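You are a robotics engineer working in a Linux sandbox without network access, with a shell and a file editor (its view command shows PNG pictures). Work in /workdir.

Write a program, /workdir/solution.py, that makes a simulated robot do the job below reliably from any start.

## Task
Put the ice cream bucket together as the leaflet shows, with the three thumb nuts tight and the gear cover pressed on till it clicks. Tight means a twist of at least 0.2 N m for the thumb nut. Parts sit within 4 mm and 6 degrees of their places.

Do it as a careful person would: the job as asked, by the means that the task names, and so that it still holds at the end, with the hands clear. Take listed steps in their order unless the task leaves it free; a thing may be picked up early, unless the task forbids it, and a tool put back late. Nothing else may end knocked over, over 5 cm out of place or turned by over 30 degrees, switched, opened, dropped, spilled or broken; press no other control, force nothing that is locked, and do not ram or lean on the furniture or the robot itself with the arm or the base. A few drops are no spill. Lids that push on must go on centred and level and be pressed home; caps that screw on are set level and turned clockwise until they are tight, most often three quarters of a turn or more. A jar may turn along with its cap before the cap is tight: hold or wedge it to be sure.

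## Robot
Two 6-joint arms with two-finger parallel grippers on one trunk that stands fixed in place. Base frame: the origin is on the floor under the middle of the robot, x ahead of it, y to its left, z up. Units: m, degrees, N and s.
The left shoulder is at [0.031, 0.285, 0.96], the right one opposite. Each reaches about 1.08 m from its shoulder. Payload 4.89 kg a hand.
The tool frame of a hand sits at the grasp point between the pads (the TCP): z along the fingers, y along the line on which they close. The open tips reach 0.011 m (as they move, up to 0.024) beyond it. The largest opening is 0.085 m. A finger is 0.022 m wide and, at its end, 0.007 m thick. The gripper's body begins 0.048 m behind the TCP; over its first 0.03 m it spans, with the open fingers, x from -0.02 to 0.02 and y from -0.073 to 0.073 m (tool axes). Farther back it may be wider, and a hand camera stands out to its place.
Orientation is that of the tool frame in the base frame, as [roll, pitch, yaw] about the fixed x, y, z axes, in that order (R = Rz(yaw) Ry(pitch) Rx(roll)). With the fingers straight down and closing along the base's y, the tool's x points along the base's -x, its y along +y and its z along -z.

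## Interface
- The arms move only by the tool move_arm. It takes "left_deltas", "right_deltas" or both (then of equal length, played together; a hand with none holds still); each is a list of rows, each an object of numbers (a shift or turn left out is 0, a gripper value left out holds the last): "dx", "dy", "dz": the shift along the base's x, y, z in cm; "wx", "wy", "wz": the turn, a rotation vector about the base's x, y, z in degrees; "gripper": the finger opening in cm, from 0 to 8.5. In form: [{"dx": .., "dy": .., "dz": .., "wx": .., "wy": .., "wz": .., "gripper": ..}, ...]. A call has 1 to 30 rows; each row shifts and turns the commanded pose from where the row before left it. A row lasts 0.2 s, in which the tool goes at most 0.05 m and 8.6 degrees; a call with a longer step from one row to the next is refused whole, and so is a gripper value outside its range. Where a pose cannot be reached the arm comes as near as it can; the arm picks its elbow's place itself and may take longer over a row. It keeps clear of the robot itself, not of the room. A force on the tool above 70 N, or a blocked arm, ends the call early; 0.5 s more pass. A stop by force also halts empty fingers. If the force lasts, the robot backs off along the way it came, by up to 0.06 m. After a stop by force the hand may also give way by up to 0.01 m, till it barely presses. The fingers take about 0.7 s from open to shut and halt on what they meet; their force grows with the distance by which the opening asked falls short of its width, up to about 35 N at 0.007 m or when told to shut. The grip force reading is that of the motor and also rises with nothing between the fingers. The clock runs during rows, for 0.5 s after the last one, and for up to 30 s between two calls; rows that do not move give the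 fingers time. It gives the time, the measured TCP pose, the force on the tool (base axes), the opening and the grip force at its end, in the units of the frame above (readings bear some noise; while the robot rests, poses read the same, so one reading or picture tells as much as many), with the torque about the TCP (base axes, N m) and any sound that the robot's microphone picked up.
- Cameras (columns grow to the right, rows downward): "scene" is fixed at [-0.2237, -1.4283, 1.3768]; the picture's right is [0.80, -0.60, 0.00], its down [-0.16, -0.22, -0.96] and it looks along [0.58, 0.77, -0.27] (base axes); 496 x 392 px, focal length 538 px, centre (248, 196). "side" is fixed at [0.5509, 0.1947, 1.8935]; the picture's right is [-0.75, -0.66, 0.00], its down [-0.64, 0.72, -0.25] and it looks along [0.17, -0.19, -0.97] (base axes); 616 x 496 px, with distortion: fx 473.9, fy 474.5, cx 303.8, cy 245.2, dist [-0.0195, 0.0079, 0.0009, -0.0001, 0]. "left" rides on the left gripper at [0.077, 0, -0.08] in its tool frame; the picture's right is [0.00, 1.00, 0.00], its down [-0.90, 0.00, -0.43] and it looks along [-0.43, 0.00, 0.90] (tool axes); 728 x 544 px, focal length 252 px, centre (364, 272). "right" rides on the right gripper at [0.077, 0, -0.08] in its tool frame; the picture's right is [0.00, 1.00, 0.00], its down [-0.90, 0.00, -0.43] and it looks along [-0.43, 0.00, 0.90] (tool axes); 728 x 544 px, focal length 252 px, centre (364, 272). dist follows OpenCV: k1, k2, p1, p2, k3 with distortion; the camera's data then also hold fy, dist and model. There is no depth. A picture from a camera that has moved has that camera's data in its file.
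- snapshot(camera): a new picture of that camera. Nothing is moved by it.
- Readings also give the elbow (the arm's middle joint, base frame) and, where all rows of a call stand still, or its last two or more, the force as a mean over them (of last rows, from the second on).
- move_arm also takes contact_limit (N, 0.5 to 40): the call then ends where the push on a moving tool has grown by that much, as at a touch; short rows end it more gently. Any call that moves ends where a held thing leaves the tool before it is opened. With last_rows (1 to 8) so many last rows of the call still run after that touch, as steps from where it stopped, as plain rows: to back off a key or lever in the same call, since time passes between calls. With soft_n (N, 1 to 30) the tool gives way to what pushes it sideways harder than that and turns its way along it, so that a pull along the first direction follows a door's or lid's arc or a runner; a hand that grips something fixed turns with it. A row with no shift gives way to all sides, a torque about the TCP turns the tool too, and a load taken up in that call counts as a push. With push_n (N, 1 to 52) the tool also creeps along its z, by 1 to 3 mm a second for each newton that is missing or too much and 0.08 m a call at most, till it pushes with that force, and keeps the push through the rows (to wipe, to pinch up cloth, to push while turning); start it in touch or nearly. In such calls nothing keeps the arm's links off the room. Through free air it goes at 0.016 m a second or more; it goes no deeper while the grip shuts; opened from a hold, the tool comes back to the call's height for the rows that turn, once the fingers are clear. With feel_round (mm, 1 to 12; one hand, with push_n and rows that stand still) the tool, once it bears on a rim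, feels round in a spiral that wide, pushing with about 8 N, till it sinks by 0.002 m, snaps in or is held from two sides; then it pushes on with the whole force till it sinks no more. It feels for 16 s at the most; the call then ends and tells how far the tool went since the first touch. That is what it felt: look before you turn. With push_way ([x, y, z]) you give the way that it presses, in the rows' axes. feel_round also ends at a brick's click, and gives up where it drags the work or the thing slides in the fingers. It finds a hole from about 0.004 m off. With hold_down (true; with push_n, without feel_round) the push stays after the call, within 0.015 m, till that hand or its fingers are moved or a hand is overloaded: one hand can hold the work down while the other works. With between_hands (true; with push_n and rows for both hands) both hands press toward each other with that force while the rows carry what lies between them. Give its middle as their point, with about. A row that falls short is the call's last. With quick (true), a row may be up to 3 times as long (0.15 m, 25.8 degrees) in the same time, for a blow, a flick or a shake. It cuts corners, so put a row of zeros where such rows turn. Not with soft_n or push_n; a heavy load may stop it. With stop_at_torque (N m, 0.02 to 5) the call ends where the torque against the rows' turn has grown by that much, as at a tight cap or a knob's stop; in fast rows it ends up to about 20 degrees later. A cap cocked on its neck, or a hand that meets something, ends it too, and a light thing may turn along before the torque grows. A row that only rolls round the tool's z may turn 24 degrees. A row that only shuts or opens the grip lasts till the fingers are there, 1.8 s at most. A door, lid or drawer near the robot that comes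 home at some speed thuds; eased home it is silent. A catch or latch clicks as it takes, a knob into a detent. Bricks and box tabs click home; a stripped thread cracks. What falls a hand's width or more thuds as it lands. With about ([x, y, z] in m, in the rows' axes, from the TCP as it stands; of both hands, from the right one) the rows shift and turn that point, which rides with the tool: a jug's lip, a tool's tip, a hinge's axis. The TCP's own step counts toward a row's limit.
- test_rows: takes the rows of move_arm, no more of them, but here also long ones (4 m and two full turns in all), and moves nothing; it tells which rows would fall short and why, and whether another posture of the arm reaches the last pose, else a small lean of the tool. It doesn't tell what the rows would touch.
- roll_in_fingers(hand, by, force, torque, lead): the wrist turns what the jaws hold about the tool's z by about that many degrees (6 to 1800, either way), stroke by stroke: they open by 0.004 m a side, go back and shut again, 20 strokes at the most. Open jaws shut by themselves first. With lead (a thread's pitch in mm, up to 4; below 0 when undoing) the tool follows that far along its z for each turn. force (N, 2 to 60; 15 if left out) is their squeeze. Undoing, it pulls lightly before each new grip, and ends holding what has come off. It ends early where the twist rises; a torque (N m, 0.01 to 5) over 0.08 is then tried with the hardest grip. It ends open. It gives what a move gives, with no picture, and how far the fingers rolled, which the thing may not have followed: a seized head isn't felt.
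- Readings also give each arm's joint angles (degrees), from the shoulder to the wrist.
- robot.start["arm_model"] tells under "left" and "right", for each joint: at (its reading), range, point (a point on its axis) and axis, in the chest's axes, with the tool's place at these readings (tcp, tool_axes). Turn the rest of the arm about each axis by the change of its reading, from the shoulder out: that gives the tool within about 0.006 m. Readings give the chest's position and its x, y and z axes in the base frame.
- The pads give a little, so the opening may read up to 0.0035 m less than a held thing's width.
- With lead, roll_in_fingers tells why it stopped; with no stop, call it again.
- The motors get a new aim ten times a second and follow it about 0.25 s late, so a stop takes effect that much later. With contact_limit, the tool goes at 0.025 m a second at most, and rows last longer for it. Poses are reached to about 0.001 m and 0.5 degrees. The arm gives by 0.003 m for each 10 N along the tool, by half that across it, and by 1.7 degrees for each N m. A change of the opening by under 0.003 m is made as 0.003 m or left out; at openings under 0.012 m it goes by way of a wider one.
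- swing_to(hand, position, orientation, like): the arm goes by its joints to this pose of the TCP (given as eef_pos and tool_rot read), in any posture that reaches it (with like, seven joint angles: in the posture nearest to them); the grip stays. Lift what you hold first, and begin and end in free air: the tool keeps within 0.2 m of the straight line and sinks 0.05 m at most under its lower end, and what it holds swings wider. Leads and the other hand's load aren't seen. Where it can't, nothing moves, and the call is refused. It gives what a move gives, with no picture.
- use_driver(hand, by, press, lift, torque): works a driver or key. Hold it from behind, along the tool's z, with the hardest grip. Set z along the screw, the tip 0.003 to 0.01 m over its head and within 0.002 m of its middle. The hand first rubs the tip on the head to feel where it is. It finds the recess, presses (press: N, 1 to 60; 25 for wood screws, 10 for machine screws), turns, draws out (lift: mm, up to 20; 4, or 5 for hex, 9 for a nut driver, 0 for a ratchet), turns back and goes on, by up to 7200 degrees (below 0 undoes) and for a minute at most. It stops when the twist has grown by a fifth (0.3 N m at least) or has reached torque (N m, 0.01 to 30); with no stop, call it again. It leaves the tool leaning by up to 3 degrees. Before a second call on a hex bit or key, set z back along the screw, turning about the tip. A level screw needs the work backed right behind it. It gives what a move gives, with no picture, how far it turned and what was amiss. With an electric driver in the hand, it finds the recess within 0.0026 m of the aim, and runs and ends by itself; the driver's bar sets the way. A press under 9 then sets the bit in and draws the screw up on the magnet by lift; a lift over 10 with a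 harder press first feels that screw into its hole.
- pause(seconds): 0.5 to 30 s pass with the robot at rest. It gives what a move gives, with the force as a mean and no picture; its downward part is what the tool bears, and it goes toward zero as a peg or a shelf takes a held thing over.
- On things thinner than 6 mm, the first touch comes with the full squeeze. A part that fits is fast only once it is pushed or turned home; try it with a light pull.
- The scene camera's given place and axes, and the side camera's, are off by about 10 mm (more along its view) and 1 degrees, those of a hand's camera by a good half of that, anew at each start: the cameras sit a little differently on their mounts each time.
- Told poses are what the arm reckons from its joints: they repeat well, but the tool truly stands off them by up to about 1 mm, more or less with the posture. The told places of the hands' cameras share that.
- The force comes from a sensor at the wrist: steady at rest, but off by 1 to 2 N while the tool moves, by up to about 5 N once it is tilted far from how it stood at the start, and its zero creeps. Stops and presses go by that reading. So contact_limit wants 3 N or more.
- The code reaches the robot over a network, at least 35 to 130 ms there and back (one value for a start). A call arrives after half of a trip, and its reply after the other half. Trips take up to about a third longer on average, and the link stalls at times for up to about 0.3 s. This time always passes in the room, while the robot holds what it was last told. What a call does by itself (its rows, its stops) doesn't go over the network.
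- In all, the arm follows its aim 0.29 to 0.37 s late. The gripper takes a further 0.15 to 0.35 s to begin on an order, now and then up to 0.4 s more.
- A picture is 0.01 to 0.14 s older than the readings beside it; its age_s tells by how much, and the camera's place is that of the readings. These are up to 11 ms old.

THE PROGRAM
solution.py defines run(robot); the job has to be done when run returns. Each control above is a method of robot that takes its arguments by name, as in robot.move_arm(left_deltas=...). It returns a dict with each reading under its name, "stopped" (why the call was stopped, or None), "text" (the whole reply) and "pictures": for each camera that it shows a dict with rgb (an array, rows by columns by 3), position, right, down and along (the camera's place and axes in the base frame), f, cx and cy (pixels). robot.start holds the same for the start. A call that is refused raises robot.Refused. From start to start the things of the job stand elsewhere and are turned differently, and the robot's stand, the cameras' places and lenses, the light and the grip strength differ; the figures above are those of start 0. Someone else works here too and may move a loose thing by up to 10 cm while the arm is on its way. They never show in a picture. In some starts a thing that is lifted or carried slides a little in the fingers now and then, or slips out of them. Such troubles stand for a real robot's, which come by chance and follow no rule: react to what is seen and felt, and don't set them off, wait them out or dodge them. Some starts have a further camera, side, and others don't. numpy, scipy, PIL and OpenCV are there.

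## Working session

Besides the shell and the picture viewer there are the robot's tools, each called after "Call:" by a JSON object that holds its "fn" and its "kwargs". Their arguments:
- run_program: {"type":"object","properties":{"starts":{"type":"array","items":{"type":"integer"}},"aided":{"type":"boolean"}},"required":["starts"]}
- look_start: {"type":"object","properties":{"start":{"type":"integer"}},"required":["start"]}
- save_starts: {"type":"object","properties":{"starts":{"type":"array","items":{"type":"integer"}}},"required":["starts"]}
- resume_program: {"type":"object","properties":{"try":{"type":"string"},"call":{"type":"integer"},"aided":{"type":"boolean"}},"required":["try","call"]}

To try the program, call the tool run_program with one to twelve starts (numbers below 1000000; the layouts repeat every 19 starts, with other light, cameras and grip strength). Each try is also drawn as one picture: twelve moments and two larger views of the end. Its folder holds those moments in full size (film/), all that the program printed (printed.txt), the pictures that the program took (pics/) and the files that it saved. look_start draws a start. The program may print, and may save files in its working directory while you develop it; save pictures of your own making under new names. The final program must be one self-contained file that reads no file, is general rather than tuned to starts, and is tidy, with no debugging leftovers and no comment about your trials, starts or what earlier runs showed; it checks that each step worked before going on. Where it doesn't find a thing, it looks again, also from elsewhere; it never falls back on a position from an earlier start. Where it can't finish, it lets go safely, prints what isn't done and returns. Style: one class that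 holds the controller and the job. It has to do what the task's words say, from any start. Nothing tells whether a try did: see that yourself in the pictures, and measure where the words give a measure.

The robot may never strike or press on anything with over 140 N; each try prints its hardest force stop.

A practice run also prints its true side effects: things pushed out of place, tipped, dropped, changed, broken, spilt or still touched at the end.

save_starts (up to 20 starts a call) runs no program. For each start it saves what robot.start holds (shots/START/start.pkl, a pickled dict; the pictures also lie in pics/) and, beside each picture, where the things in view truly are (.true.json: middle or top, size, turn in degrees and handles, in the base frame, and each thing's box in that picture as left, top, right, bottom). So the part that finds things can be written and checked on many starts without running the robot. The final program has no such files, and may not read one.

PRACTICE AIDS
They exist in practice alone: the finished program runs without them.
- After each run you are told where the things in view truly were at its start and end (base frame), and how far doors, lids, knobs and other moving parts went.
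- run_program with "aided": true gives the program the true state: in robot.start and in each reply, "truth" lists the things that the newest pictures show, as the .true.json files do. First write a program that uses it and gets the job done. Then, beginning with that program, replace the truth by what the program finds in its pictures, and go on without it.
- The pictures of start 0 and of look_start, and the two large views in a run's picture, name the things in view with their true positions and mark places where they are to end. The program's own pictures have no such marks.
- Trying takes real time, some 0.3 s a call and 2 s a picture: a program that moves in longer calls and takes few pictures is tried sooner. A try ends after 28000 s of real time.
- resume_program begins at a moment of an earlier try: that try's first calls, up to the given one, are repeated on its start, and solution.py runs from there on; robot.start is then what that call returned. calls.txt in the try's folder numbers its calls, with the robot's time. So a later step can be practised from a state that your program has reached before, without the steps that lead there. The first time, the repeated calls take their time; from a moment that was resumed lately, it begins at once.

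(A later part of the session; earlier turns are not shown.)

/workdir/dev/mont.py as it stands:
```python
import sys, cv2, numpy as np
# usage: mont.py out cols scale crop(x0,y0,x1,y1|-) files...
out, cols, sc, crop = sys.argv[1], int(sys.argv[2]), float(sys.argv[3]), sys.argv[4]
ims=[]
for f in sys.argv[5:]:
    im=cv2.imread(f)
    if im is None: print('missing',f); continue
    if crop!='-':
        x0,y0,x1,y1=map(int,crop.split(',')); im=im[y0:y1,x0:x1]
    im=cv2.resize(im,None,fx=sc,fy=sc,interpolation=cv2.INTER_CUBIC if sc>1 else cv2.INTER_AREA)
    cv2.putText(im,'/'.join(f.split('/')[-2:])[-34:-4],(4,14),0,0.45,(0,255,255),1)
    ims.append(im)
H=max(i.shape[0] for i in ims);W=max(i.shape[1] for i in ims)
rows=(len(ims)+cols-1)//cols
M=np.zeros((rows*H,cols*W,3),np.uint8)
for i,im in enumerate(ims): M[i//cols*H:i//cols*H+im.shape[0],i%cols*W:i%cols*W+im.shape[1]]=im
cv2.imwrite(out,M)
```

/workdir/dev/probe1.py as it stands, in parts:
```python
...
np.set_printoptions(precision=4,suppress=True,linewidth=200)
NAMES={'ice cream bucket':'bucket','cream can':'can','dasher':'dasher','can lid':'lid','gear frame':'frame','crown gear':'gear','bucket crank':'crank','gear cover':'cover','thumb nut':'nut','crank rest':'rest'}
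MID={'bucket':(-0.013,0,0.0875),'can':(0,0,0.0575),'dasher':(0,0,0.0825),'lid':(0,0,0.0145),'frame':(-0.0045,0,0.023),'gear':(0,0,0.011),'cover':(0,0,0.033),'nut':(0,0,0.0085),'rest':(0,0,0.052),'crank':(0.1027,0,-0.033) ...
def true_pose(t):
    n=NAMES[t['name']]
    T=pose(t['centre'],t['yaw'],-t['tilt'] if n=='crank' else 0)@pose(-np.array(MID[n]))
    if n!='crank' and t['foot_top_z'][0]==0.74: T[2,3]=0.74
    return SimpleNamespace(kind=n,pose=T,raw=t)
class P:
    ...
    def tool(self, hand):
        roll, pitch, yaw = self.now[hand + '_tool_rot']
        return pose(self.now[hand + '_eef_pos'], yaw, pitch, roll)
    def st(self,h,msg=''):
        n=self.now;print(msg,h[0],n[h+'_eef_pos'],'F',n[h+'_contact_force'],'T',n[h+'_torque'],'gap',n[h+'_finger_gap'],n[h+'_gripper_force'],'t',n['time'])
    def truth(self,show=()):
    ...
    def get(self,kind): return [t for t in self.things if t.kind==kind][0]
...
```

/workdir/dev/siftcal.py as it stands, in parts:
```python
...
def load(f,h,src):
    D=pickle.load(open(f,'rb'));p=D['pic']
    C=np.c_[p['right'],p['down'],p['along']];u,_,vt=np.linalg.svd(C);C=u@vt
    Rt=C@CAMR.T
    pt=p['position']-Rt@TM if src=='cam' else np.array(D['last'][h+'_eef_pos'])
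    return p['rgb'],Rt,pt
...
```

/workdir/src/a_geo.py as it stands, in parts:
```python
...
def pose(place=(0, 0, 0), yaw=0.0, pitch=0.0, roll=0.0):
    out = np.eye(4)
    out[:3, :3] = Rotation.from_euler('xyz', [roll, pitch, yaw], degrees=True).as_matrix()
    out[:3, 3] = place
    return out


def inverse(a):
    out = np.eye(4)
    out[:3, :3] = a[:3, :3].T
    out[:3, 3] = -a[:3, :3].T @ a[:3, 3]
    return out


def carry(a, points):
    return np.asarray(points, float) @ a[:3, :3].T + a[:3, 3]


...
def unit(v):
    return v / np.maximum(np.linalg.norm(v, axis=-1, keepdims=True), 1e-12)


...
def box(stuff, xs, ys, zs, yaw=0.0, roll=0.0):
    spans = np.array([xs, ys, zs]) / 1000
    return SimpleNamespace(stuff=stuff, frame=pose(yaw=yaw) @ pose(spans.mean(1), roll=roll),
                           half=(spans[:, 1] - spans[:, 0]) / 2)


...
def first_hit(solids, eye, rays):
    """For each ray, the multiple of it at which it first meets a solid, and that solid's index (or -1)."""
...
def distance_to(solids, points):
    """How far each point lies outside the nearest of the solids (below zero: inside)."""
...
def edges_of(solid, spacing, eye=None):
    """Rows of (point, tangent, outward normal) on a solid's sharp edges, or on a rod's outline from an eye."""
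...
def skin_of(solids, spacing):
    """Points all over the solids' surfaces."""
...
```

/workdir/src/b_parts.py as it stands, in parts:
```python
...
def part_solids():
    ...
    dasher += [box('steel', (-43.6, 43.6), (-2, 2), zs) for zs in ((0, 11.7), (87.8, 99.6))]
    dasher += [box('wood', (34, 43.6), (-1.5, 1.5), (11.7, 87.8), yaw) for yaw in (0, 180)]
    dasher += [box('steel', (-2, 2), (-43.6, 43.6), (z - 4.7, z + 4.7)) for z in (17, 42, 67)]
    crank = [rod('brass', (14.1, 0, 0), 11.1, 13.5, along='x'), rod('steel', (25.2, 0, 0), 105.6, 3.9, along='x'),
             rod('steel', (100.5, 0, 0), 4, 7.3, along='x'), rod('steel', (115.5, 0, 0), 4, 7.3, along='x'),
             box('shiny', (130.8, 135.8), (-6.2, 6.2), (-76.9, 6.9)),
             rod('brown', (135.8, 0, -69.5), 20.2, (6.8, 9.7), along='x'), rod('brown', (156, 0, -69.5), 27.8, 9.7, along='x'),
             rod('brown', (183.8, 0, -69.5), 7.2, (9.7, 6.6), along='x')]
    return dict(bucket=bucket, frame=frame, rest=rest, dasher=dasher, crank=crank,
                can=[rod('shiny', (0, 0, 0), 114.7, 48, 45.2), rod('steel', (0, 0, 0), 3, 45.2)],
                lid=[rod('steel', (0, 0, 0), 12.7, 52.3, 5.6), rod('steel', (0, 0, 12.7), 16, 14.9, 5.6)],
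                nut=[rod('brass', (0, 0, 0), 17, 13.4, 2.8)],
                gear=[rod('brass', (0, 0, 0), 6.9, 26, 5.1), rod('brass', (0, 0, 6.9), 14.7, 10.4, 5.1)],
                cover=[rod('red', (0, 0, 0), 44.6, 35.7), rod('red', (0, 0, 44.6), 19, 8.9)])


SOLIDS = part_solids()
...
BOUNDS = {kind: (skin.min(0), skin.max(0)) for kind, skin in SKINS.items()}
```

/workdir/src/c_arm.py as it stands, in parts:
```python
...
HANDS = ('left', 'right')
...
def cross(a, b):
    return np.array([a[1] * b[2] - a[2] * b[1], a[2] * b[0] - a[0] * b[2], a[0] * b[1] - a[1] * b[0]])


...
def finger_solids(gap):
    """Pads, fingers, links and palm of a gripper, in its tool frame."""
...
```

```bash
cd /workdir; for d in runs/011_*; do echo $d; grep -v -e '^PLAN.*tilt 0 ' $d/printed.txt | cut -c1-250; done
```

```text
runs/011_start20
PLAN can [ 1.063 -0.201] right tilt -30 0.01 76
RES can 0.0048 0.0048 dz 0.2 moved [-2. -1.  0.] 0
RES dasher 0.0099 0.0099 dz 0.3 moved [-1.  0.  0.] 0
RES lid 0.0304 0.0304 dz -0.5 moved [0. 0. 0.] 0
RES crank 0.0084 0.0084 dz -0.0 moved [0. 0. 0.] 0
RES cover 0.0715 0.0715 dz -0.1 moved [-1.  0.  0.] 0
RES frame 0.0743 0.0743 dz 0.4 moved [0. 0. 0.] 0
RES gear 0.0211 0.0211 dz -0.4 moved [0. 0. 0.] 0
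RES nut 0.0276 0.0276 dz -0.2 moved [0. 1. 0.] 0
runs/011_start22
PLAN can [ 1.056 -0.253] right tilt -30 0.01 91
RES can 0.0053 0.0053 dz -0.2 moved [-1.  1.  0.] 0
PLAN dasher [ 1.026 -0.104] right tilt -30 0.01 40
RES dasher 0.0095 0.0095 dz 0.2 moved [-1.  0.  0.] 0
RES lid 0.0305 0.0305 dz -0.3 moved [0. 0. 0.] 0
RES crank 0.0085 0.0085 dz 3.6 moved [-3. -6.  0.] 29
RES cover 0.0715 0.0715 dz 0.3 moved [ 0. -1.  0.] 0
RES frame 0.0747 0.0745 dz 1.0 moved [-1.  0.  0.] 0
RES gear 0.0213 0.0213 dz 0.3 moved [0. 0. 0.] 0
RES nut 0.0275 0.0272 dz -0.3 moved [2. 0. 0.] 0
runs/011_start23
PLAN can [ 1.127 -0.313] right tilt -50 0.01 23
RES can 0.0067 0.0067 dz 0.1 moved [-8. -1.  0.] 0
RES dasher 0.0101 0.0101 dz 0.4 moved [0. 0. 0.] 0
RES lid 0.0305 0.0305 dz 0.6 moved [1. 1. 0.] 0
RES crank 0.0087 0.0084 dz 0.2 moved [1. 0. 0.] 0
RES cover 0.0711 0.0711 dz -0.0 moved [1. 0. 0.] 0
RES frame 0.0745 0.0745 dz 0.2 moved [0. 2. 0.] 0
RES gear 0.0204 0.0204 dz 0.1 moved [0. 0. 0.] 0
PLAN nut [0.698 0.035] left tilt -10 0.01 511
RES nut 0.0277 0.0277 dz -0.1 moved [1. 1. 0.] 0
runs/011_start24
PLAN can [ 1.093 -0.221] right tilt -40 0.01 46
RES can 0.0059 0.0059 dz -0.1 moved [-5.  1.  0.] 0
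RES dasher 0.0096 0.0096 dz 0.2 moved [1. 0. 0.] 0
RES lid 0.0304 0.0304 dz -0.2 moved [1. 1. 0.] 0
RES crank 0.0087 0.0084 dz -0.3 moved [ 1. -1.  0.] 0
RES cover 0.0716 0.0716 dz -0.0 moved [-1.  1.  0.] 0
RES frame 0.0744 0.0744 dz 0.0 moved [0. 1. 0.] 0
RES gear 0.0205 0.0205 dz 0.1 moved [1. 0. 0.] 0
RES nut 0.0276 0.0276 dz 0.0 moved [0. 1. 0.] 0
runs/011_start25
RES can 0.0039 0.0039 dz 0.3 moved [ 0. -1.  0.] 0
RES dasher 0.0096 0.0096 dz -0.5 moved [0. 0. 0.] 0
PLAN lid [ 0.979 -0.546] right tilt -10 0.01 121
RES lid 0.0297 0.0297 dz 0.0 moved [1. 0. 0.] 0
RES crank 0.0084 0.0084 dz -0.2 moved [0. 0. 0.] 0
RES cover 0.0717 0.0717 dz 0.7 moved [ 0. -1.  0.] 0
RES frame 0.0747 0.0747 dz -0.1 moved [0. 0. 0.] 0
RES gear 0.0207 0.0207 dz -1.1 moved [-1.  0.  0.] 0
RES nut 0.0276 0.0276 dz -0.1 moved [0. 0. 0.] 0
runs/011_start26
RES can 0.0039 0.0039 dz 1.3 moved [0. 1. 0.] 0
RES dasher 0.0095 0.0095 dz -0.7 moved [0. 0. 0.] 0
PLAN lid [ 1.112 -0.413] right tilt 50 0.01 17
RES lid 0.0305 0.0305 dz -0.8 moved [-1.  1.  0.] 0
PLAN crank [ 0.8762 -0.2277] right tilt 10 0.01 29
RES crank 0.0087 0.0087 dz 0.7 moved [0. 0. 0.] 29
RES cover 0.0708 0.0708 dz -0.2 moved [1. 1. 0.] 0
RES frame 0.0748 0.0748 dz 0.4 moved [ 1. -1.  0.] 0
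RES gear 0.0204 0.0204 dz -0.0 moved [1. 0. 0.] 0
RES nut 0.0263 0.0263 dz 0.1 moved [0. 0. 0.] 0
runs/011_start27
PLAN can [ 1.098 -0.243] right tilt -40 0.01 47
RES can 0.006 0.006 dz 0.3 moved [-5. -1.  0.] 0
RES dasher 0.0096 0.0096 dz 0.7 moved [2. 1. 0.] 0
RES lid 0.0296 0.0296 dz 0.1 moved [0. 1. 0.] 0
RES crank 0.0084 0.0084 dz 0.6 moved [0. 1. 0.] 29
RES cover 0.0708 0.0708 dz 0.4 moved [-1.  1.  0.] 0
RES frame 0.0748 0.0748 dz 0.6 moved [0. 1. 0.] 0
RES gear 0.0212 0.0212 dz 1.1 moved [0. 1. 0.] 0
RES nut 0.0264 0.0264 dz -0.4 moved [1. 1. 0.] 0
runs/011_start28
PLAN can [ 1.02  -0.301] right tilt -20 0.01 146
RES can 0.0047 0.0047 dz -0.0 moved [-1.  1.  0.] 0
RES dasher 0.0095 0.0095 dz -0.1 moved [0. 0. 0.] 0
PLAN lid [ 0.99  -0.461] right tilt -10 0.01 119
   > move_arm stopped in row 4 (right hand): the held thing left the tool; the commanded pose is now the measured one
RES lid 0.0 0.0 dz 14.0 moved [1. 0. 0.] 0
RES crank 0.0085 0.0085 dz -0.1 moved [-1.  1.  0.] 29
   > move_arm stopped in row 7 (right hand): the held thing left the tool; the commanded pose is now the measured one
RES cover 0.0707 0.0707 dz 32.4 moved [ -2. -10.   0.] 0
RES frame 0.0745 0.0745 dz -0.6 moved [1. 0. 0.] 0
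RES gear 0.0213 0.0213 dz -0.1 moved [0. 0. 0.] 0
RES nut 0.0275 0.0275 dz -0.4 moved [1. 0. 0.] 0
runs/011_start29
RES can 0.0038 0.0038 dz -0.0 moved [ 1. -1.  0.] 0
RES dasher 0.0101 0.0101 dz 1.3 moved [1. 0. 0.] 0
   > move_arm stopped in row 4 (right hand): the held thing left the tool; the commanded pose is now the measured one
RES lid 0.0196 0.0 dz 14.0 moved [0. 4. 0.] 0
PLAN crank [ 0.6246 -0.1852] right tilt -10 0.01 112
RES crank 0.0088 0.0088 dz 0.2 moved [1. 0. 0.] 29
RES cover 0.0711 0.0711 dz -0.0 moved [1. 0. 0.] 0
RES frame 0.0749 0.0749 dz 0.8 moved [0. 0. 0.] 0
   > move_arm stopped in row 4 (left hand): the held thing left the tool; the commanded pose is now the measured one
RES gear 0.0 0.0 dz 10.5 moved [ 1. -7.  0.] 0
RES nut 0.0276 0.0276 dz -0.8 moved [0. 0. 0.] 0
runs/011_start33
PLAN can [ 0.975 -0.158] right tilt -10 0.01 196
RES can 0.0044 0.0044 dz -0.0 moved [ 1. -2.  0.] 0
RES dasher 0.01 0.01 dz 0.5 moved [0. 0. 0.] 0
RES lid 0.0296 0.0296 dz 4.6 moved [-1.  0.  0.] 0
RES crank 0.0084 0.0084 dz 0.6 moved [0. 0. 0.] 0
RES cover 0.0716 0.0712 dz 0.4 moved [0. 1. 0.] 0
RES frame 0.0744 0.0744 dz 0.9 moved [-0.  0.  0.] 0
RES gear 0.0212 0.0212 dz 0.3 moved [0. 0. 0.] 0
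RES nut 0.0276 0.0276 dz -0.0 moved [0. 0. 0.] 0
```

```bash
cd /workdir; python dev/mont.py pics/m.png 5 0.5 - runs/011_start26/[lr]0[0-6].png runs/011_start{20,22,23,24,25,27,28,29,33}/r02.png 2>/dev/null
```

```text
(no output)
```

View /workdir/pics/m.png

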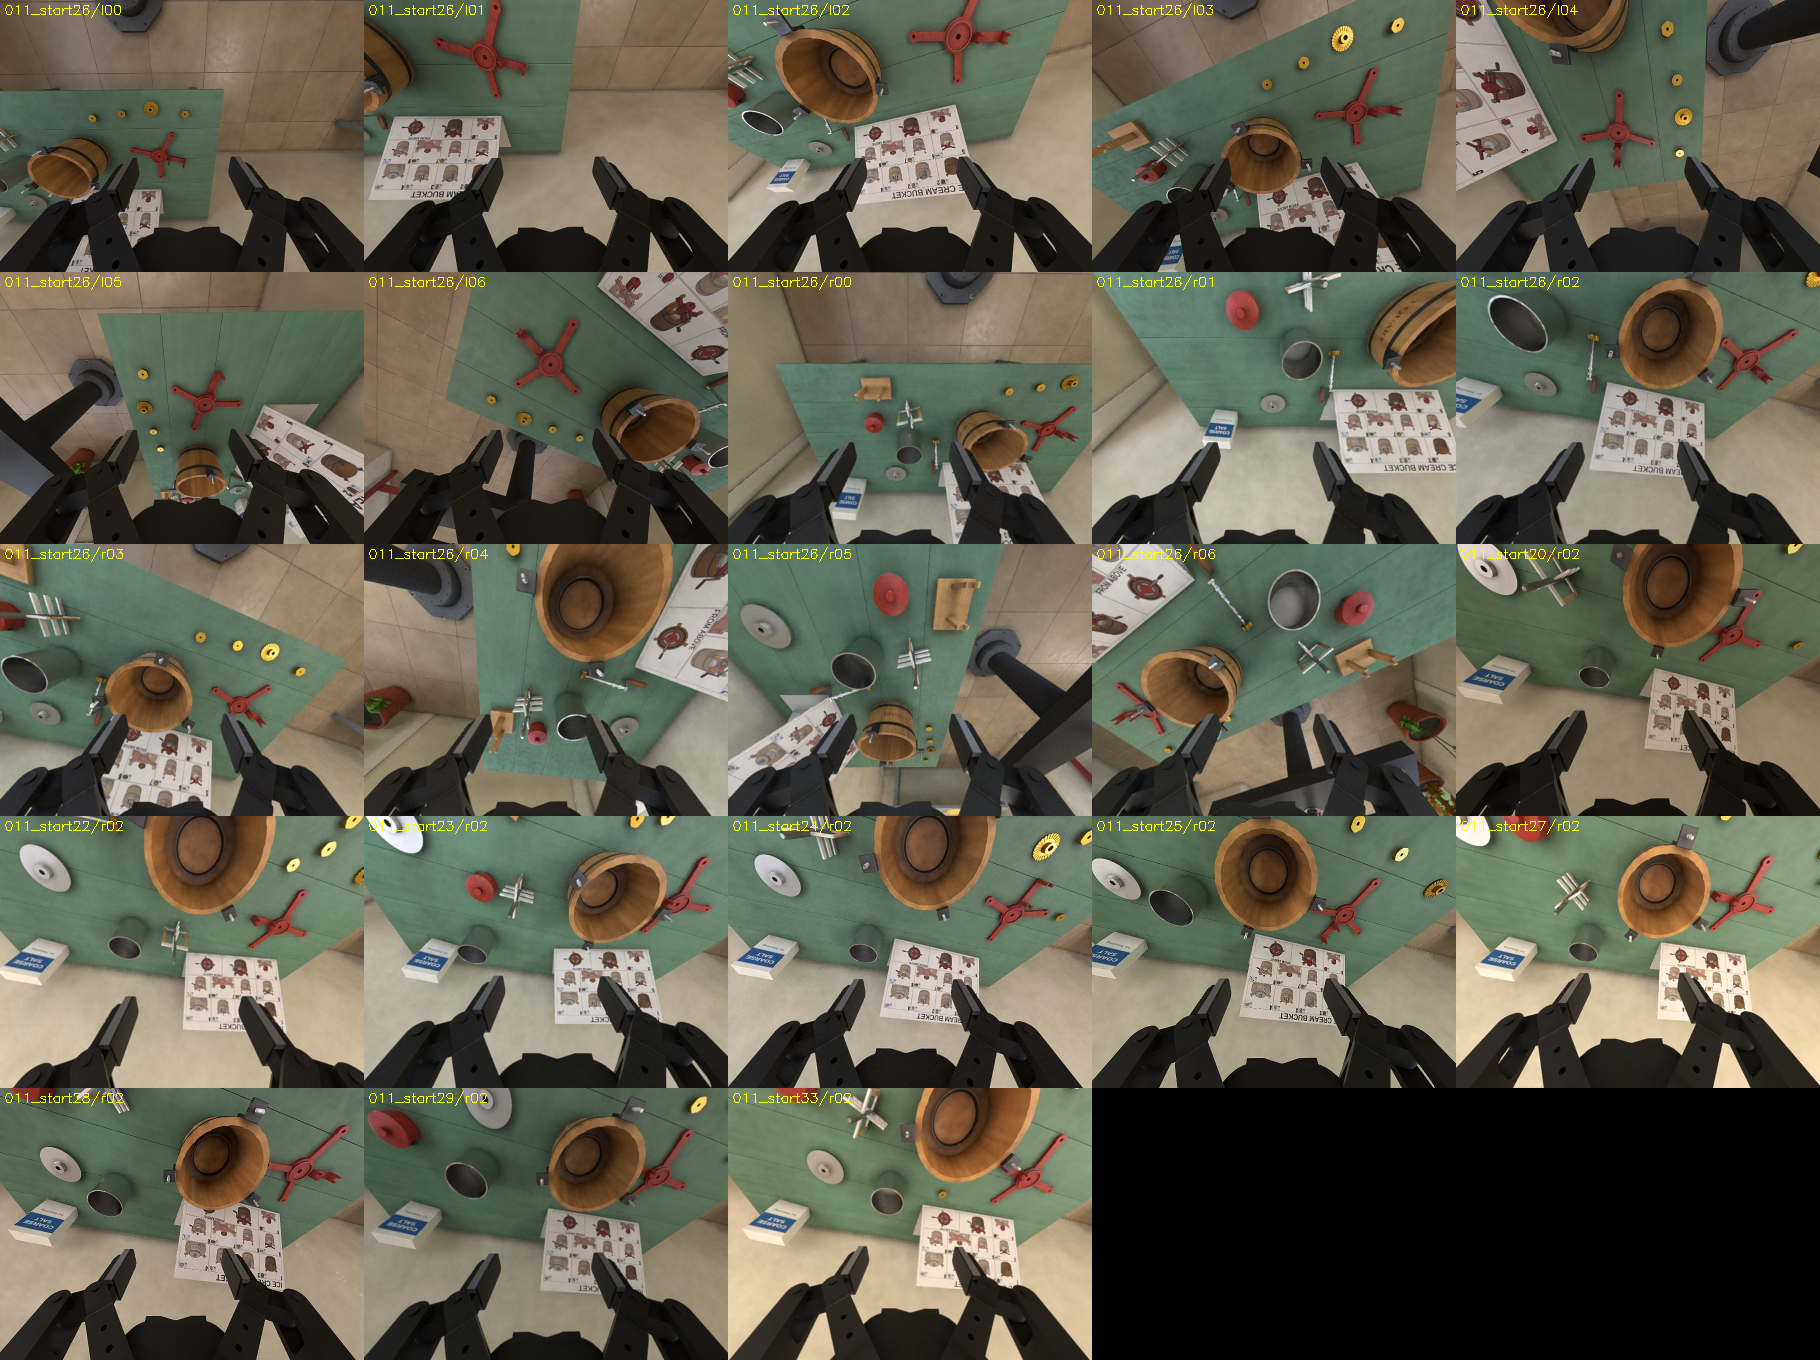

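```bash
cd /workdir; cat > dev/crop.py <<'E'
import sys,cv2,numpy as np
out,cols,size=sys.argv[1],int(sys.argv[2]),int(sys.argv[3]);ims=[]
for a in sys.argv[4:]:
    f,x,y,h=a.split(':');x,y,h=int(x),int(y),int(h);k=size/2/h
    im=cv2.warpAffine(cv2.imread(f),np.array([[k,0,size/2-k*x],[0,k,size/2-k*y]]),(size,size),flags=cv2.INTER_CUBIC)
    ims.append((255*(im/255.)**0.75).astype(np.uint8))
while len(ims)%cols: ims.append(ims[0]*0)
cv2.imwrite(out,np.vstack([np.hstack(ims[i:i+cols]) for i in range(0,len(ims),cols)]))
E
python dev/crop.py pics/m.png 4 440 runs/007_start12/nut_c.png:364:340:70 runs/007_start12/nut_r0.png:364:340:70 runs/006_start12/lid_b.png:364:320:70 runs/006_start12/lid_a.png:364:240:50 runs/006_start12/can_d.png:630:130:85 runs/006_start12/lid_d.png:130:110:100 runs/007_start12/dasher_b.png:364:290:110 runs/009_start12/cover_o0.png:400:440:90 runs/010_start12/cover_h.png:364:340:120 runs/011_start26/l01.png:235:360:70 runs/011_start27/r02.png:500:360:70 runs/008_start12/gear_c.png:364:310:80
```

```text
(no output)
```

View /workdir/pics/m.png

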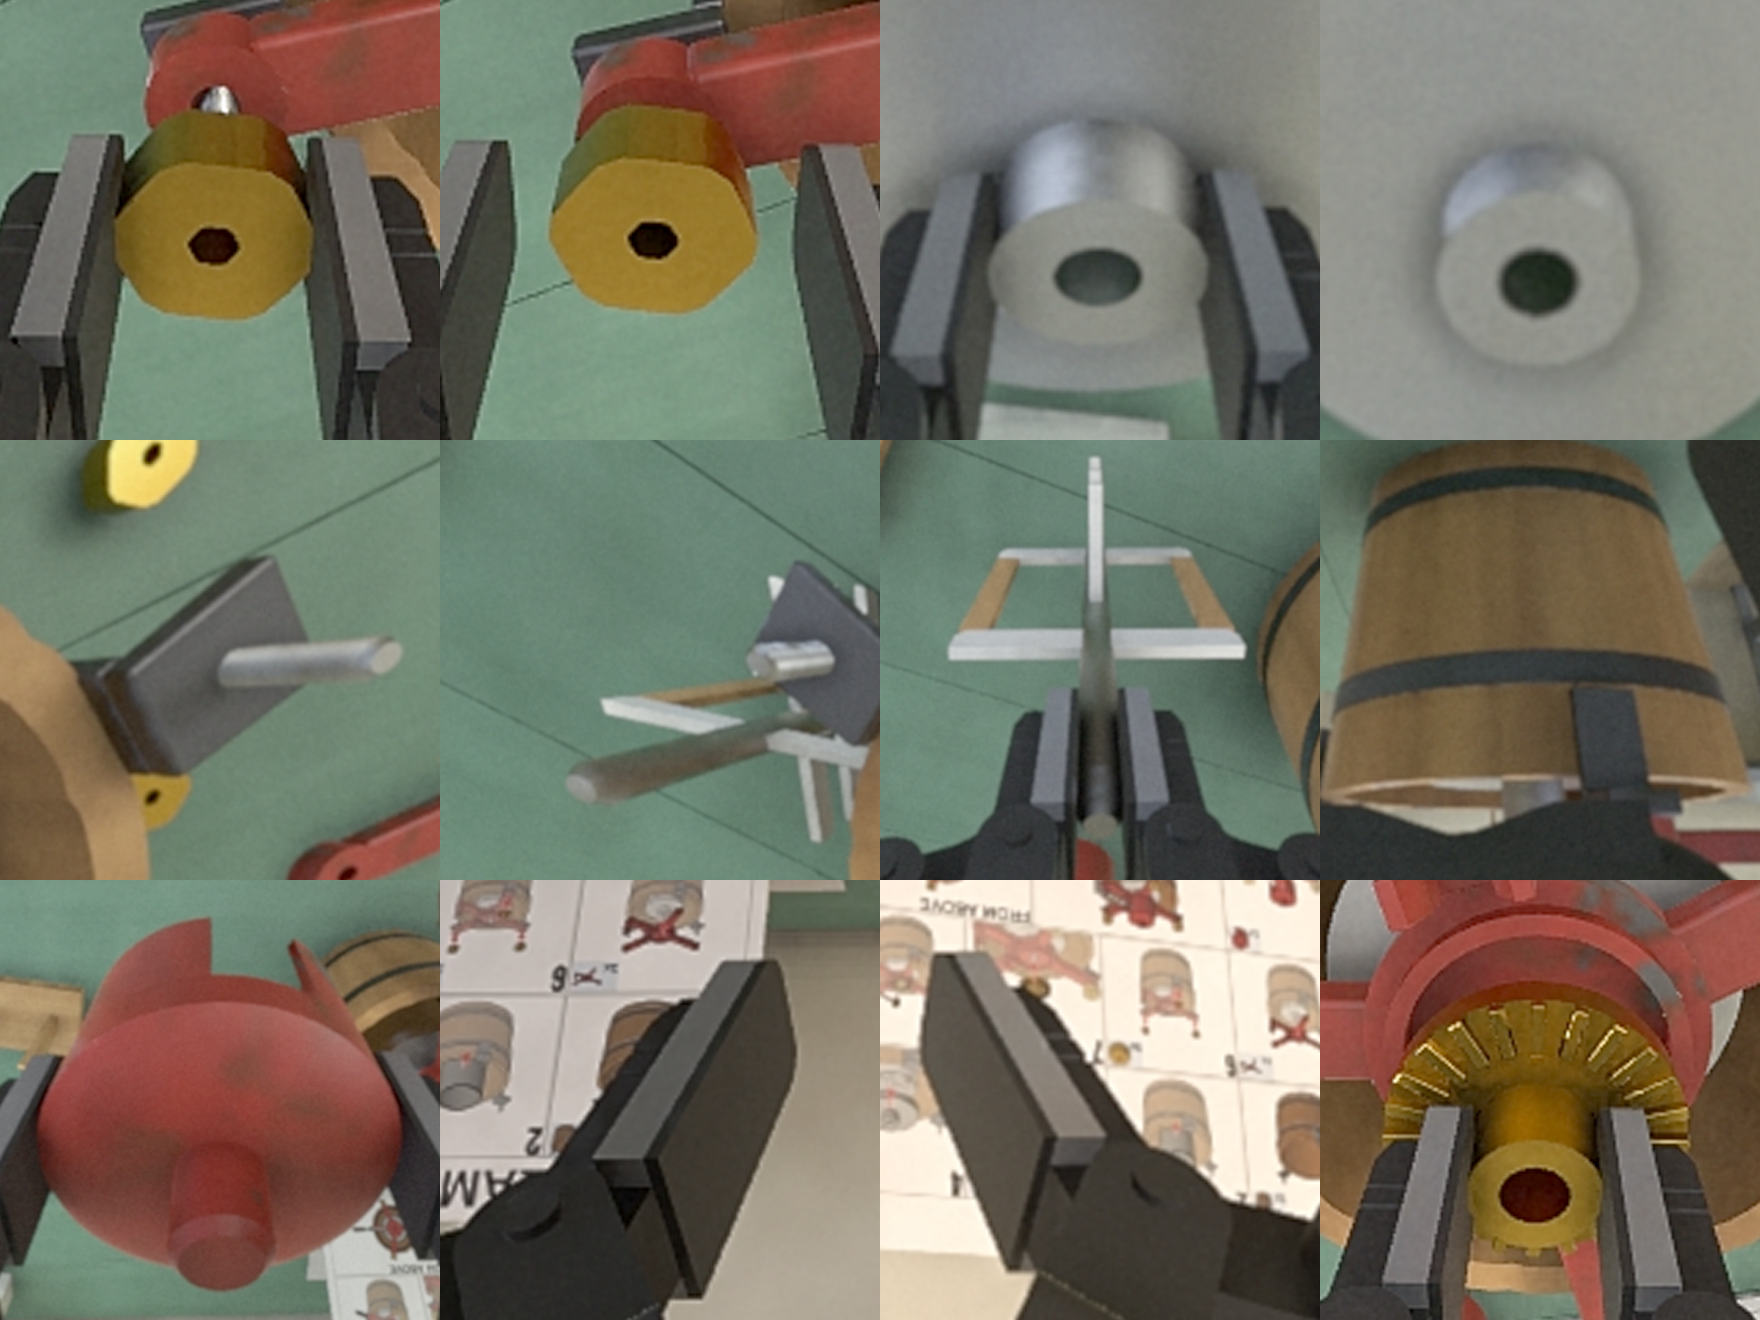

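```bash
cd /workdir; cat > src/e_see.py <<'E'


# ---------------------------------------------------------------- pictures

MIX = np.array([[0.35, 0.35, 0.35], [1, -1, 0], [0.3, 0.3, -0.6]], np.float32)


def told_camera(picture):
    camera = pose(picture['position'])
    camera[:3, :3] = Rotation.from_matrix(np.c_[picture['right'], picture['down'], picture['along']]).as_matrix()
    return camera


def make_view(picture, hand, tool, gap, lens):
    """A hand camera's picture with the tool's pose; lens holds the camera's told and measured mount."""
    rgb, centre = np.asarray(picture['rgb'], np.uint8), np.array([picture['cx'], picture['cy']]) - 0.5
    if picture.get('dist') is not None:
        matrix = np.array([[picture['f'], 0, centre[0]], [0, picture.get('fy', picture['f']), centre[1]], [0, 0, 1]])
        rgb = cv2.undistort(rgb, matrix, np.array(picture['dist'], float), None, matrix[:, :] * 1.0)
    tool = tool.copy()
    tool[:3, :3] = told_camera(picture)[:3, :3] @ lens.told[:3, :3].T
    image = cv2.GaussianBlur(rgb.astype(np.float32) @ MIX.T, (0, 0), 0.6)
    return SimpleNamespace(hand=hand, tool=tool, gap=gap, lens=lens, rgb=rgb, focal=picture['f'], centre=centre,
                           image=image * np.float32(110 / np.percentile(image[::4, ::4, 0], 65)), ridges=None, clear=None)


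def camera_of(view):
    return view.tool @ view.lens.mount


def pixels(view, seen):
    """Where points given in the camera's frame show in the picture."""
    return seen[..., :2] / np.maximum(seen[..., 2:], 0.005) * view.focal + view.centre


def clear_of_hand(view):
    """A mask of the picture without its border and the hand's own fingers."""
    if view.clear is None:
        view.clear = np.zeros(view.rgb.shape[:2], np.uint8)
        view.clear[4:-4, 4:-4] = 1
        for solid in finger_solids(view.gap):
            seen = carry(inverse(view.lens.mount), skin_of([solid], 0.012))
            hull = cv2.convexHull(np.round(pixels(view, seen[seen[:, 2] > 0.01])).astype(np.int32))
            cv2.fillConvexPoly(view.clear, hull, 0)
        view.clear = cv2.erode(view.clear, np.ones((5, 5), np.uint8))
    return view.clear


def read_at(image, uv):
    """The image's values at the nearest pixels; the border stands for all that lies outside."""
    at = np.clip(uv + 0.5, 0, [image.shape[1] - 1, image.shape[0] - 1]).astype(int)
    return image[at[..., 1], at[..., 0]]


@lru_cache(maxsize=None)
def sharp_edges(kind, spacing):
    edges = np.concatenate([edges_of(solid, spacing) for solid in SOLIDS[kind]])
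    return edges[distance_to(SOLIDS[kind], edges[:, 0] + 0.0004 * edges[:, 2]) > 0.00012]


def outline(view, kind, place, others=()):
    """Rows of (point, tangent), in a part's own frame, of the edges that the view shows of it."""
    camera = camera_of(view)
    eye = carry(inverse(place), camera[:3, 3])
    distance = np.linalg.norm(eye - np.mean(BOUNDS[kind], axis=0))
    spacing = 0.0015 if distance < 0.13 else 0.003 if distance < 0.28 else 0.005
    flanks = np.concatenate([edges_of(solid, spacing, eye) for solid in SOLIDS[kind]])
    flanks = flanks[distance_to(SOLIDS[kind], flanks[:, 0] + 0.0004 * flanks[:, 2]) > 0.00012]
    edges = np.concatenate([sharp_edges(kind, spacing), flanks])
    if kind != 'pads':
        edges = edges[read_at(clear_of_hand(view), pixels(view, carry(inverse(camera) @ place, edges[:, 0]))) > 0]
    edges = edges[first_hit(SOLIDS[kind], eye, edges[:, 0] + 0.0004 * edges[:, 2] - eye)[0] > 1]
    for other in others:
        eye = carry(inverse(other.pose), camera[:3, 3])
        rays = carry(inverse(other.pose) @ place, edges[:, 0] + 0.0004 * edges[:, 2]) - eye
        if (first_hit([HULLS[other.kind]], eye, rays)[0] < 1).any() or distance_to([HULLS[other.kind]], eye[None])[0] < 0:
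            edges = edges[first_hit(SOLIDS[other.kind], eye, rays)[0] > 0.995]
    return edges[:, :2]


def in_picture(view, edges, placing):
    """The edges' points in the camera's frame, their pixels and their normals in the picture."""
    seen = carry(placing, edges[:, 0])
    uv = pixels(view, seen)
    along = unit(pixels(view, carry(placing, edges[:, 0] + 1e-4 * edges[:, 1])) - uv)
    return seen, uv, along[:, ::-1] * (1, -1)


def nearest_edge(view, uv, normals, width):
    """For each pixel, how far along its normal the likeliest edge within the width lies, and its strength."""
    steps = np.arange(-width - 1, width + 1.01, 0.5)
    lines = []
    for side in (-0.7, 0.7):
        at = ((uv + side * normals[:, ::-1] * (1, -1))[:, None] + steps[:, None] * normals[:, None]).astype(np.float32)
        lines.append(cv2.remap(view.image, at[..., 0], at[..., 1], cv2.INTER_CUBIC, borderMode=cv2.BORDER_REPLICATE))
    middle = (lines[0] + lines[1]) / 2
    across = np.linalg.norm(middle[:, 2:] - middle[:, :-2], axis=2)
    along = np.linalg.norm(lines[0] - lines[1], axis=2)[:, 2:-2] / 1.4
    peak, steps = across[:, 1:-1], steps[2:-2]
    merit = peak / (peak + 12) * np.exp(-(steps / width) ** 2)
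    merit *= (peak >= across[:, :-2]) & (peak > across[:, 2:]) & (peak > 1.4 * along)
    row, best = np.arange(len(uv)), merit.argmax(1)
    before, top, after = (across[row, best + k] for k in range(3))
    return steps[best] + 0.25 * (before - after) / np.minimum(before - 2 * top + after, -1e-6), top * (merit.max(1) > 0)


def pulls(view, edges, place, width):
    """How the picture's edges pull on a part's pose and on the camera's mount: slopes, offsets and weights."""
    camera = camera_of(view)
    seen, uv, normals = in_picture(view, edges, inverse(camera) @ place)
    offsets, strength = nearest_edge(view, uv, normals, width)
    weights = (strength > 3) * strength / (strength + 10) / (1 + (offsets / (0.35 * width)) ** 2) ** 2
    slope = np.c_[normals, -(normals * seen[:, :2]).sum(1) / seen[:, 2]] * view.focal / seen[:, 2:]
    points, slope = carry(camera, seen), slope @ camera[:3, :3].T
    on_part = np.c_[slope, np.cross(points - place[:3, 3], slope)]
    on_mount = -np.c_[slope @ view.tool[:3, :3], np.cross(points - camera[:3, 3], slope) @ view.tool[:3, :3]]
    return SimpleNamespace(on_part=on_part, on_mount=on_mount, offsets=offsets, weights=weights,
                           met=(strength > 5) & (abs(offsets) < 0.9))


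def ridges_of(view):
    """Maps of edge strength, one for each of eight directions of the normal, widened by about a pixel."""
    if view.ridges is None:
        gx, gy = (cv2.Sobel(view.image, -1, k, 1 - k, scale=1 / 8) for k in (1, 0))
        xx, xy, yy = (cv2.transform(product, np.ones((1, 3))) for product in (gx * gx, gx * gy, gy * gy))
        maps = []
        for angle in np.arange(8) * np.pi / 4:
            lead = np.sqrt(np.maximum((xx - yy) * math.cos(angle) + 2 * xy * math.sin(angle), 0))
            maps.append(cv2.GaussianBlur(255 * np.maximum(lead - 2, 0) / (lead + 8), (0, 0), 1.0).astype(np.uint8))
        view.ridges = np.stack(maps, -1)
    return view.ridges


def edge_support(view, edges, placings):
    """For each placing of a part in the camera's frame, how well the picture's edges bear its outline out."""
    edges = edges[::1 + len(edges) // 160]
    normals = in_picture(view, edges, placings[len(placings) // 2])[2]
    bins = np.round(np.arctan2(normals[:, 1], normals[:, 0]) * 8 / np.pi).astype(int) % 8
    uv = pixels(view, edges[:, 0] @ placings[:, :3, :3].transpose(0, 2, 1) + placings[:, None, :3, 3])
    at = np.clip(uv + 0.5, 0, np.array(view.rgb.shape[1::-1]) - 1).astype(int)
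    return ridges_of(view)[at[..., 1], at[..., 0], bins].mean(1) / 255
E
python - <<'E'
s=open('/workdir/src/b_parts.py').read()
s=s.replace("""    return dict(bucket=bucket,""","""    pads = [box('hand', (-11, 11), ys, (-28.8, 8.7), yaw) for ys in ((42, 43.4), (43.4, 49.5)) for yaw in (0, 180)]
    return dict(pads=pads, bucket=bucket,""")
s+="HULLS = {kind: box('', *(1000 * np.array(bounds).T + (-1, 1))) for kind, bounds in BOUNDS.items()}\n"
open('/workdir/src/b_parts.py','w').write(s)
E
cat > dev/lib.py <<'E'
import os,sys,glob,pickle,json,time
os.environ.setdefault('OPENBLAS_NUM_THREADS','1')
for f in sorted(glob.glob('/workdir/src/[a-e]_*.py')): exec(compile(open(f).read(),f,'exec'))
np.set_printoptions(precision=2,suppress=True,linewidth=200)
NAMES={'ice cream bucket':'bucket','cream can':'can','dasher':'dasher','can lid':'lid','gear frame':'frame','crown gear':'gear','bucket crank':'crank','gear cover':'cover','thumb nut':'nut','crank rest':'rest'}
MID={'bucket':(-0.013,0,0.0875),'can':(0,0,0.0575),'dasher':(0,0,0.0825),'lid':(0,0,0.0145),'frame':(-0.0045,0,0.023),'gear':(0,0,0.011),'cover':(0,0,0.033),'nut':(0,0,0.0085),'rest':(0,0,0.052),'crank':(0.1027,0,-0.0322)}
def true_pose(t):
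    n=NAMES[t['name']]
    T=pose(t['centre'],t['yaw'],-t['tilt'] if n=='crank' else 0)@pose(-np.array(MID[n]))
    if n!='crank' and t['foot_top_z'][0]==0.74: T[2,3]=0.74
    return SimpleNamespace(kind=n,pose=T,raw=t)
def true_things(s):
    seen={}
    for f in glob.glob(f'/workdir/shots/{s%19}/pics/*.true.json'):
        for t in json.load(open(f))['things']:
            if t['name'] in NAMES: seen[(t['name'],tuple(t['centre']))]=t
    return [true_pose(t) for k,t in sorted(seen.items())]
def tool_of(now,hand):
    r,p,y=now[hand+'_tool_rot'];return pose(now[hand+'_eef_pos'],y,p,r)
def new_lens(D,hand):
    told=inverse(tool_of(D['last'],hand))@told_camera(D['pic']);return SimpleNamespace(told=told,mount=told.copy())
def load_view(f,lenses,hand=None):
    D=pickle.load(open(f,'rb'))
    hand=min(HANDS,key=lambda h:np.linalg.norm(np.array(D['last'][h+'_eef_pos'])-D['pic']['position']))
    if hand not in lenses: lenses[hand]=new_lens(D,hand)
    v=make_view(D['pic'],hand,tool_of(D['last'],hand),D['last'][hand+'_finger_gap'],lenses[hand]);v.file=f;v.truth=D['truth'];return v
def survey_views(s,lenses): return [load_view(f,lenses) for f in sorted(glob.glob(f'/workdir/runs/011_start{s}/[lr]0?.pkl'))]
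STARTS=(20,22,23,24,25,26,27,28,29,33)
def draw(view,kind,place,others=(),size=440,pad=8):
    E=outline(view,kind,place,others);uv=in_picture(view,E,inverse(camera_of(view))@place)[1]
    if not len(E): return np.zeros((size,size,3),np.uint8)
    met=pulls(view,E,place,2).met
    lo,hi=uv.min(0),uv.max(0);m=(lo+hi)/2;half=max((hi-lo).max()/2+pad,20);k=size/2/half
    A=np.array([[k,0,size/2-k*m[0]],[0,k,size/2-k*m[1]]]);im=cv2.warpAffine(view.rgb[...,::-1].copy(),A,(size,size),flags=cv2.INTER_CUBIC)
    im=(255*(im/255.)**0.8).astype(np.uint8)
    for p,ok in zip(uv@A[:,:2].T+A[:,2],met):
        x,y=int(p[0]+.5),int(p[1]+.5)
        if 1<=x<size-1 and 1<=y<size-1: im[y-1:y+1,x-1:x+1]=(255,255,0) if ok else (255,0,255)
    return im
def tile(ims,cols,out='/workdir/pics/m.png'):
    H=max(i.shape[0] for i in ims);W=max(i.shape[1] for i in ims);rows=(len(ims)+cols-1)//cols
    M=np.zeros((rows*H,cols*W,3),np.uint8)
    for i,im in enumerate(ims): M[i//cols*H:i//cols*H+im.shape[0],i%cols*W:i%cols*W+im.shape[1]]=im
    cv2.imwrite(out,M)
def grid_of(*axes): return np.stack(np.meshgrid(*axes,indexing='ij'),-1).reshape(-1,len(axes))
def find_pads(views):
    lens=views[0].lens;E=outline(views[0],'pads',views[0].tool)
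    for span,step in ((0.018,0.0015),(0.002,0.0005)):
        shifts=grid_of(*[np.arange(-span,span+1e-6,step)]*3)
        P=np.tile(inverse(lens.mount),(len(shifts),1,1));P[:,:3,3]-=shifts@lens.mount[:3,:3]
        sc=sum(edge_support(v,E,P) for v in views[:3])/3
        lens.mount=pose(shifts[sc.argmax()])@lens.mount
    return sc.max()
E
python - <<'E'
exec(open('dev/lib.py').read())
ims=[];ks=set()
for s in range(19):
    d=pickle.load(open(f'shots/{s}/start.pkl','rb'))
    for h in HANDS: p=d['pictures'][h];ks.add((tuple(sorted(p)),round(p['f'],1),p['cx'],p['cy']))
print(ks)
for s in STARTS:
    L={};V=survey_views(s,L);t=time.time()
    for h in HANDS:
        W=[v for v in V if v.hand==h];sc=find_pads(W);print(s,h[0],round(sc,2),(L[h].mount-L[h].told)[:3,3]*1000,end=' ')
    print(round(time.time()-t,1))
    if len(ims)<4: ims.append(draw(W[0],'pads',W[0].tool,size=800)[260:540])
tile(ims,2)
E
```

```text
{(('age_s', 'along', 'cx', 'cy', 'down', 'f', 'position', 'rgb', 'right'), 251.7, 364.0, 272.0)}
20 l 0.28 [-2.  8. -5.] 20 r 0.3 [0. 2. 3.] 0.9
22 l 0.23 [18.5 -0.5 11.5] 22 r 0.25 [ 5.5 -5.  12.5] 0.8
23 l 0.27 [-4.5 -2.   5. ] 23 r 0.28 [-2.  -4.5 -2. ] 0.8
24 l 0.24 [-9.5 -4.  12.5] 24 r 0.29 [ 5.   2.5 -8. ] 0.8
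25 l 0.28 [ 0.   3.5 -4.5] 25 r 0.32 [-1.  -4.  -0.5] 0.8
26 l 0.27 [-1.5 -2.  -4.5] 26 r 0.27 [3.5 6.5 2. ] 0.8
27 l 0.29 [ 4.5 -0.5 -7. ] 27 r 0.28 [-1.   4.  -9.5] 0.9
28 l 0.3 [ 0.5  0.  -6.5] 28 r 0.31 [ 4.   4.  -9.5] 0.8
29 l 0.29 [ 1.5  0.5 -2. ] 29 r 0.28 [ 2.   0.5 -1.5] 0.8
33 l 0.28 [-3.5 -1.5 -5. ] 33 r 0.27 [  3.5  -1.  -12.5] 0.8
```

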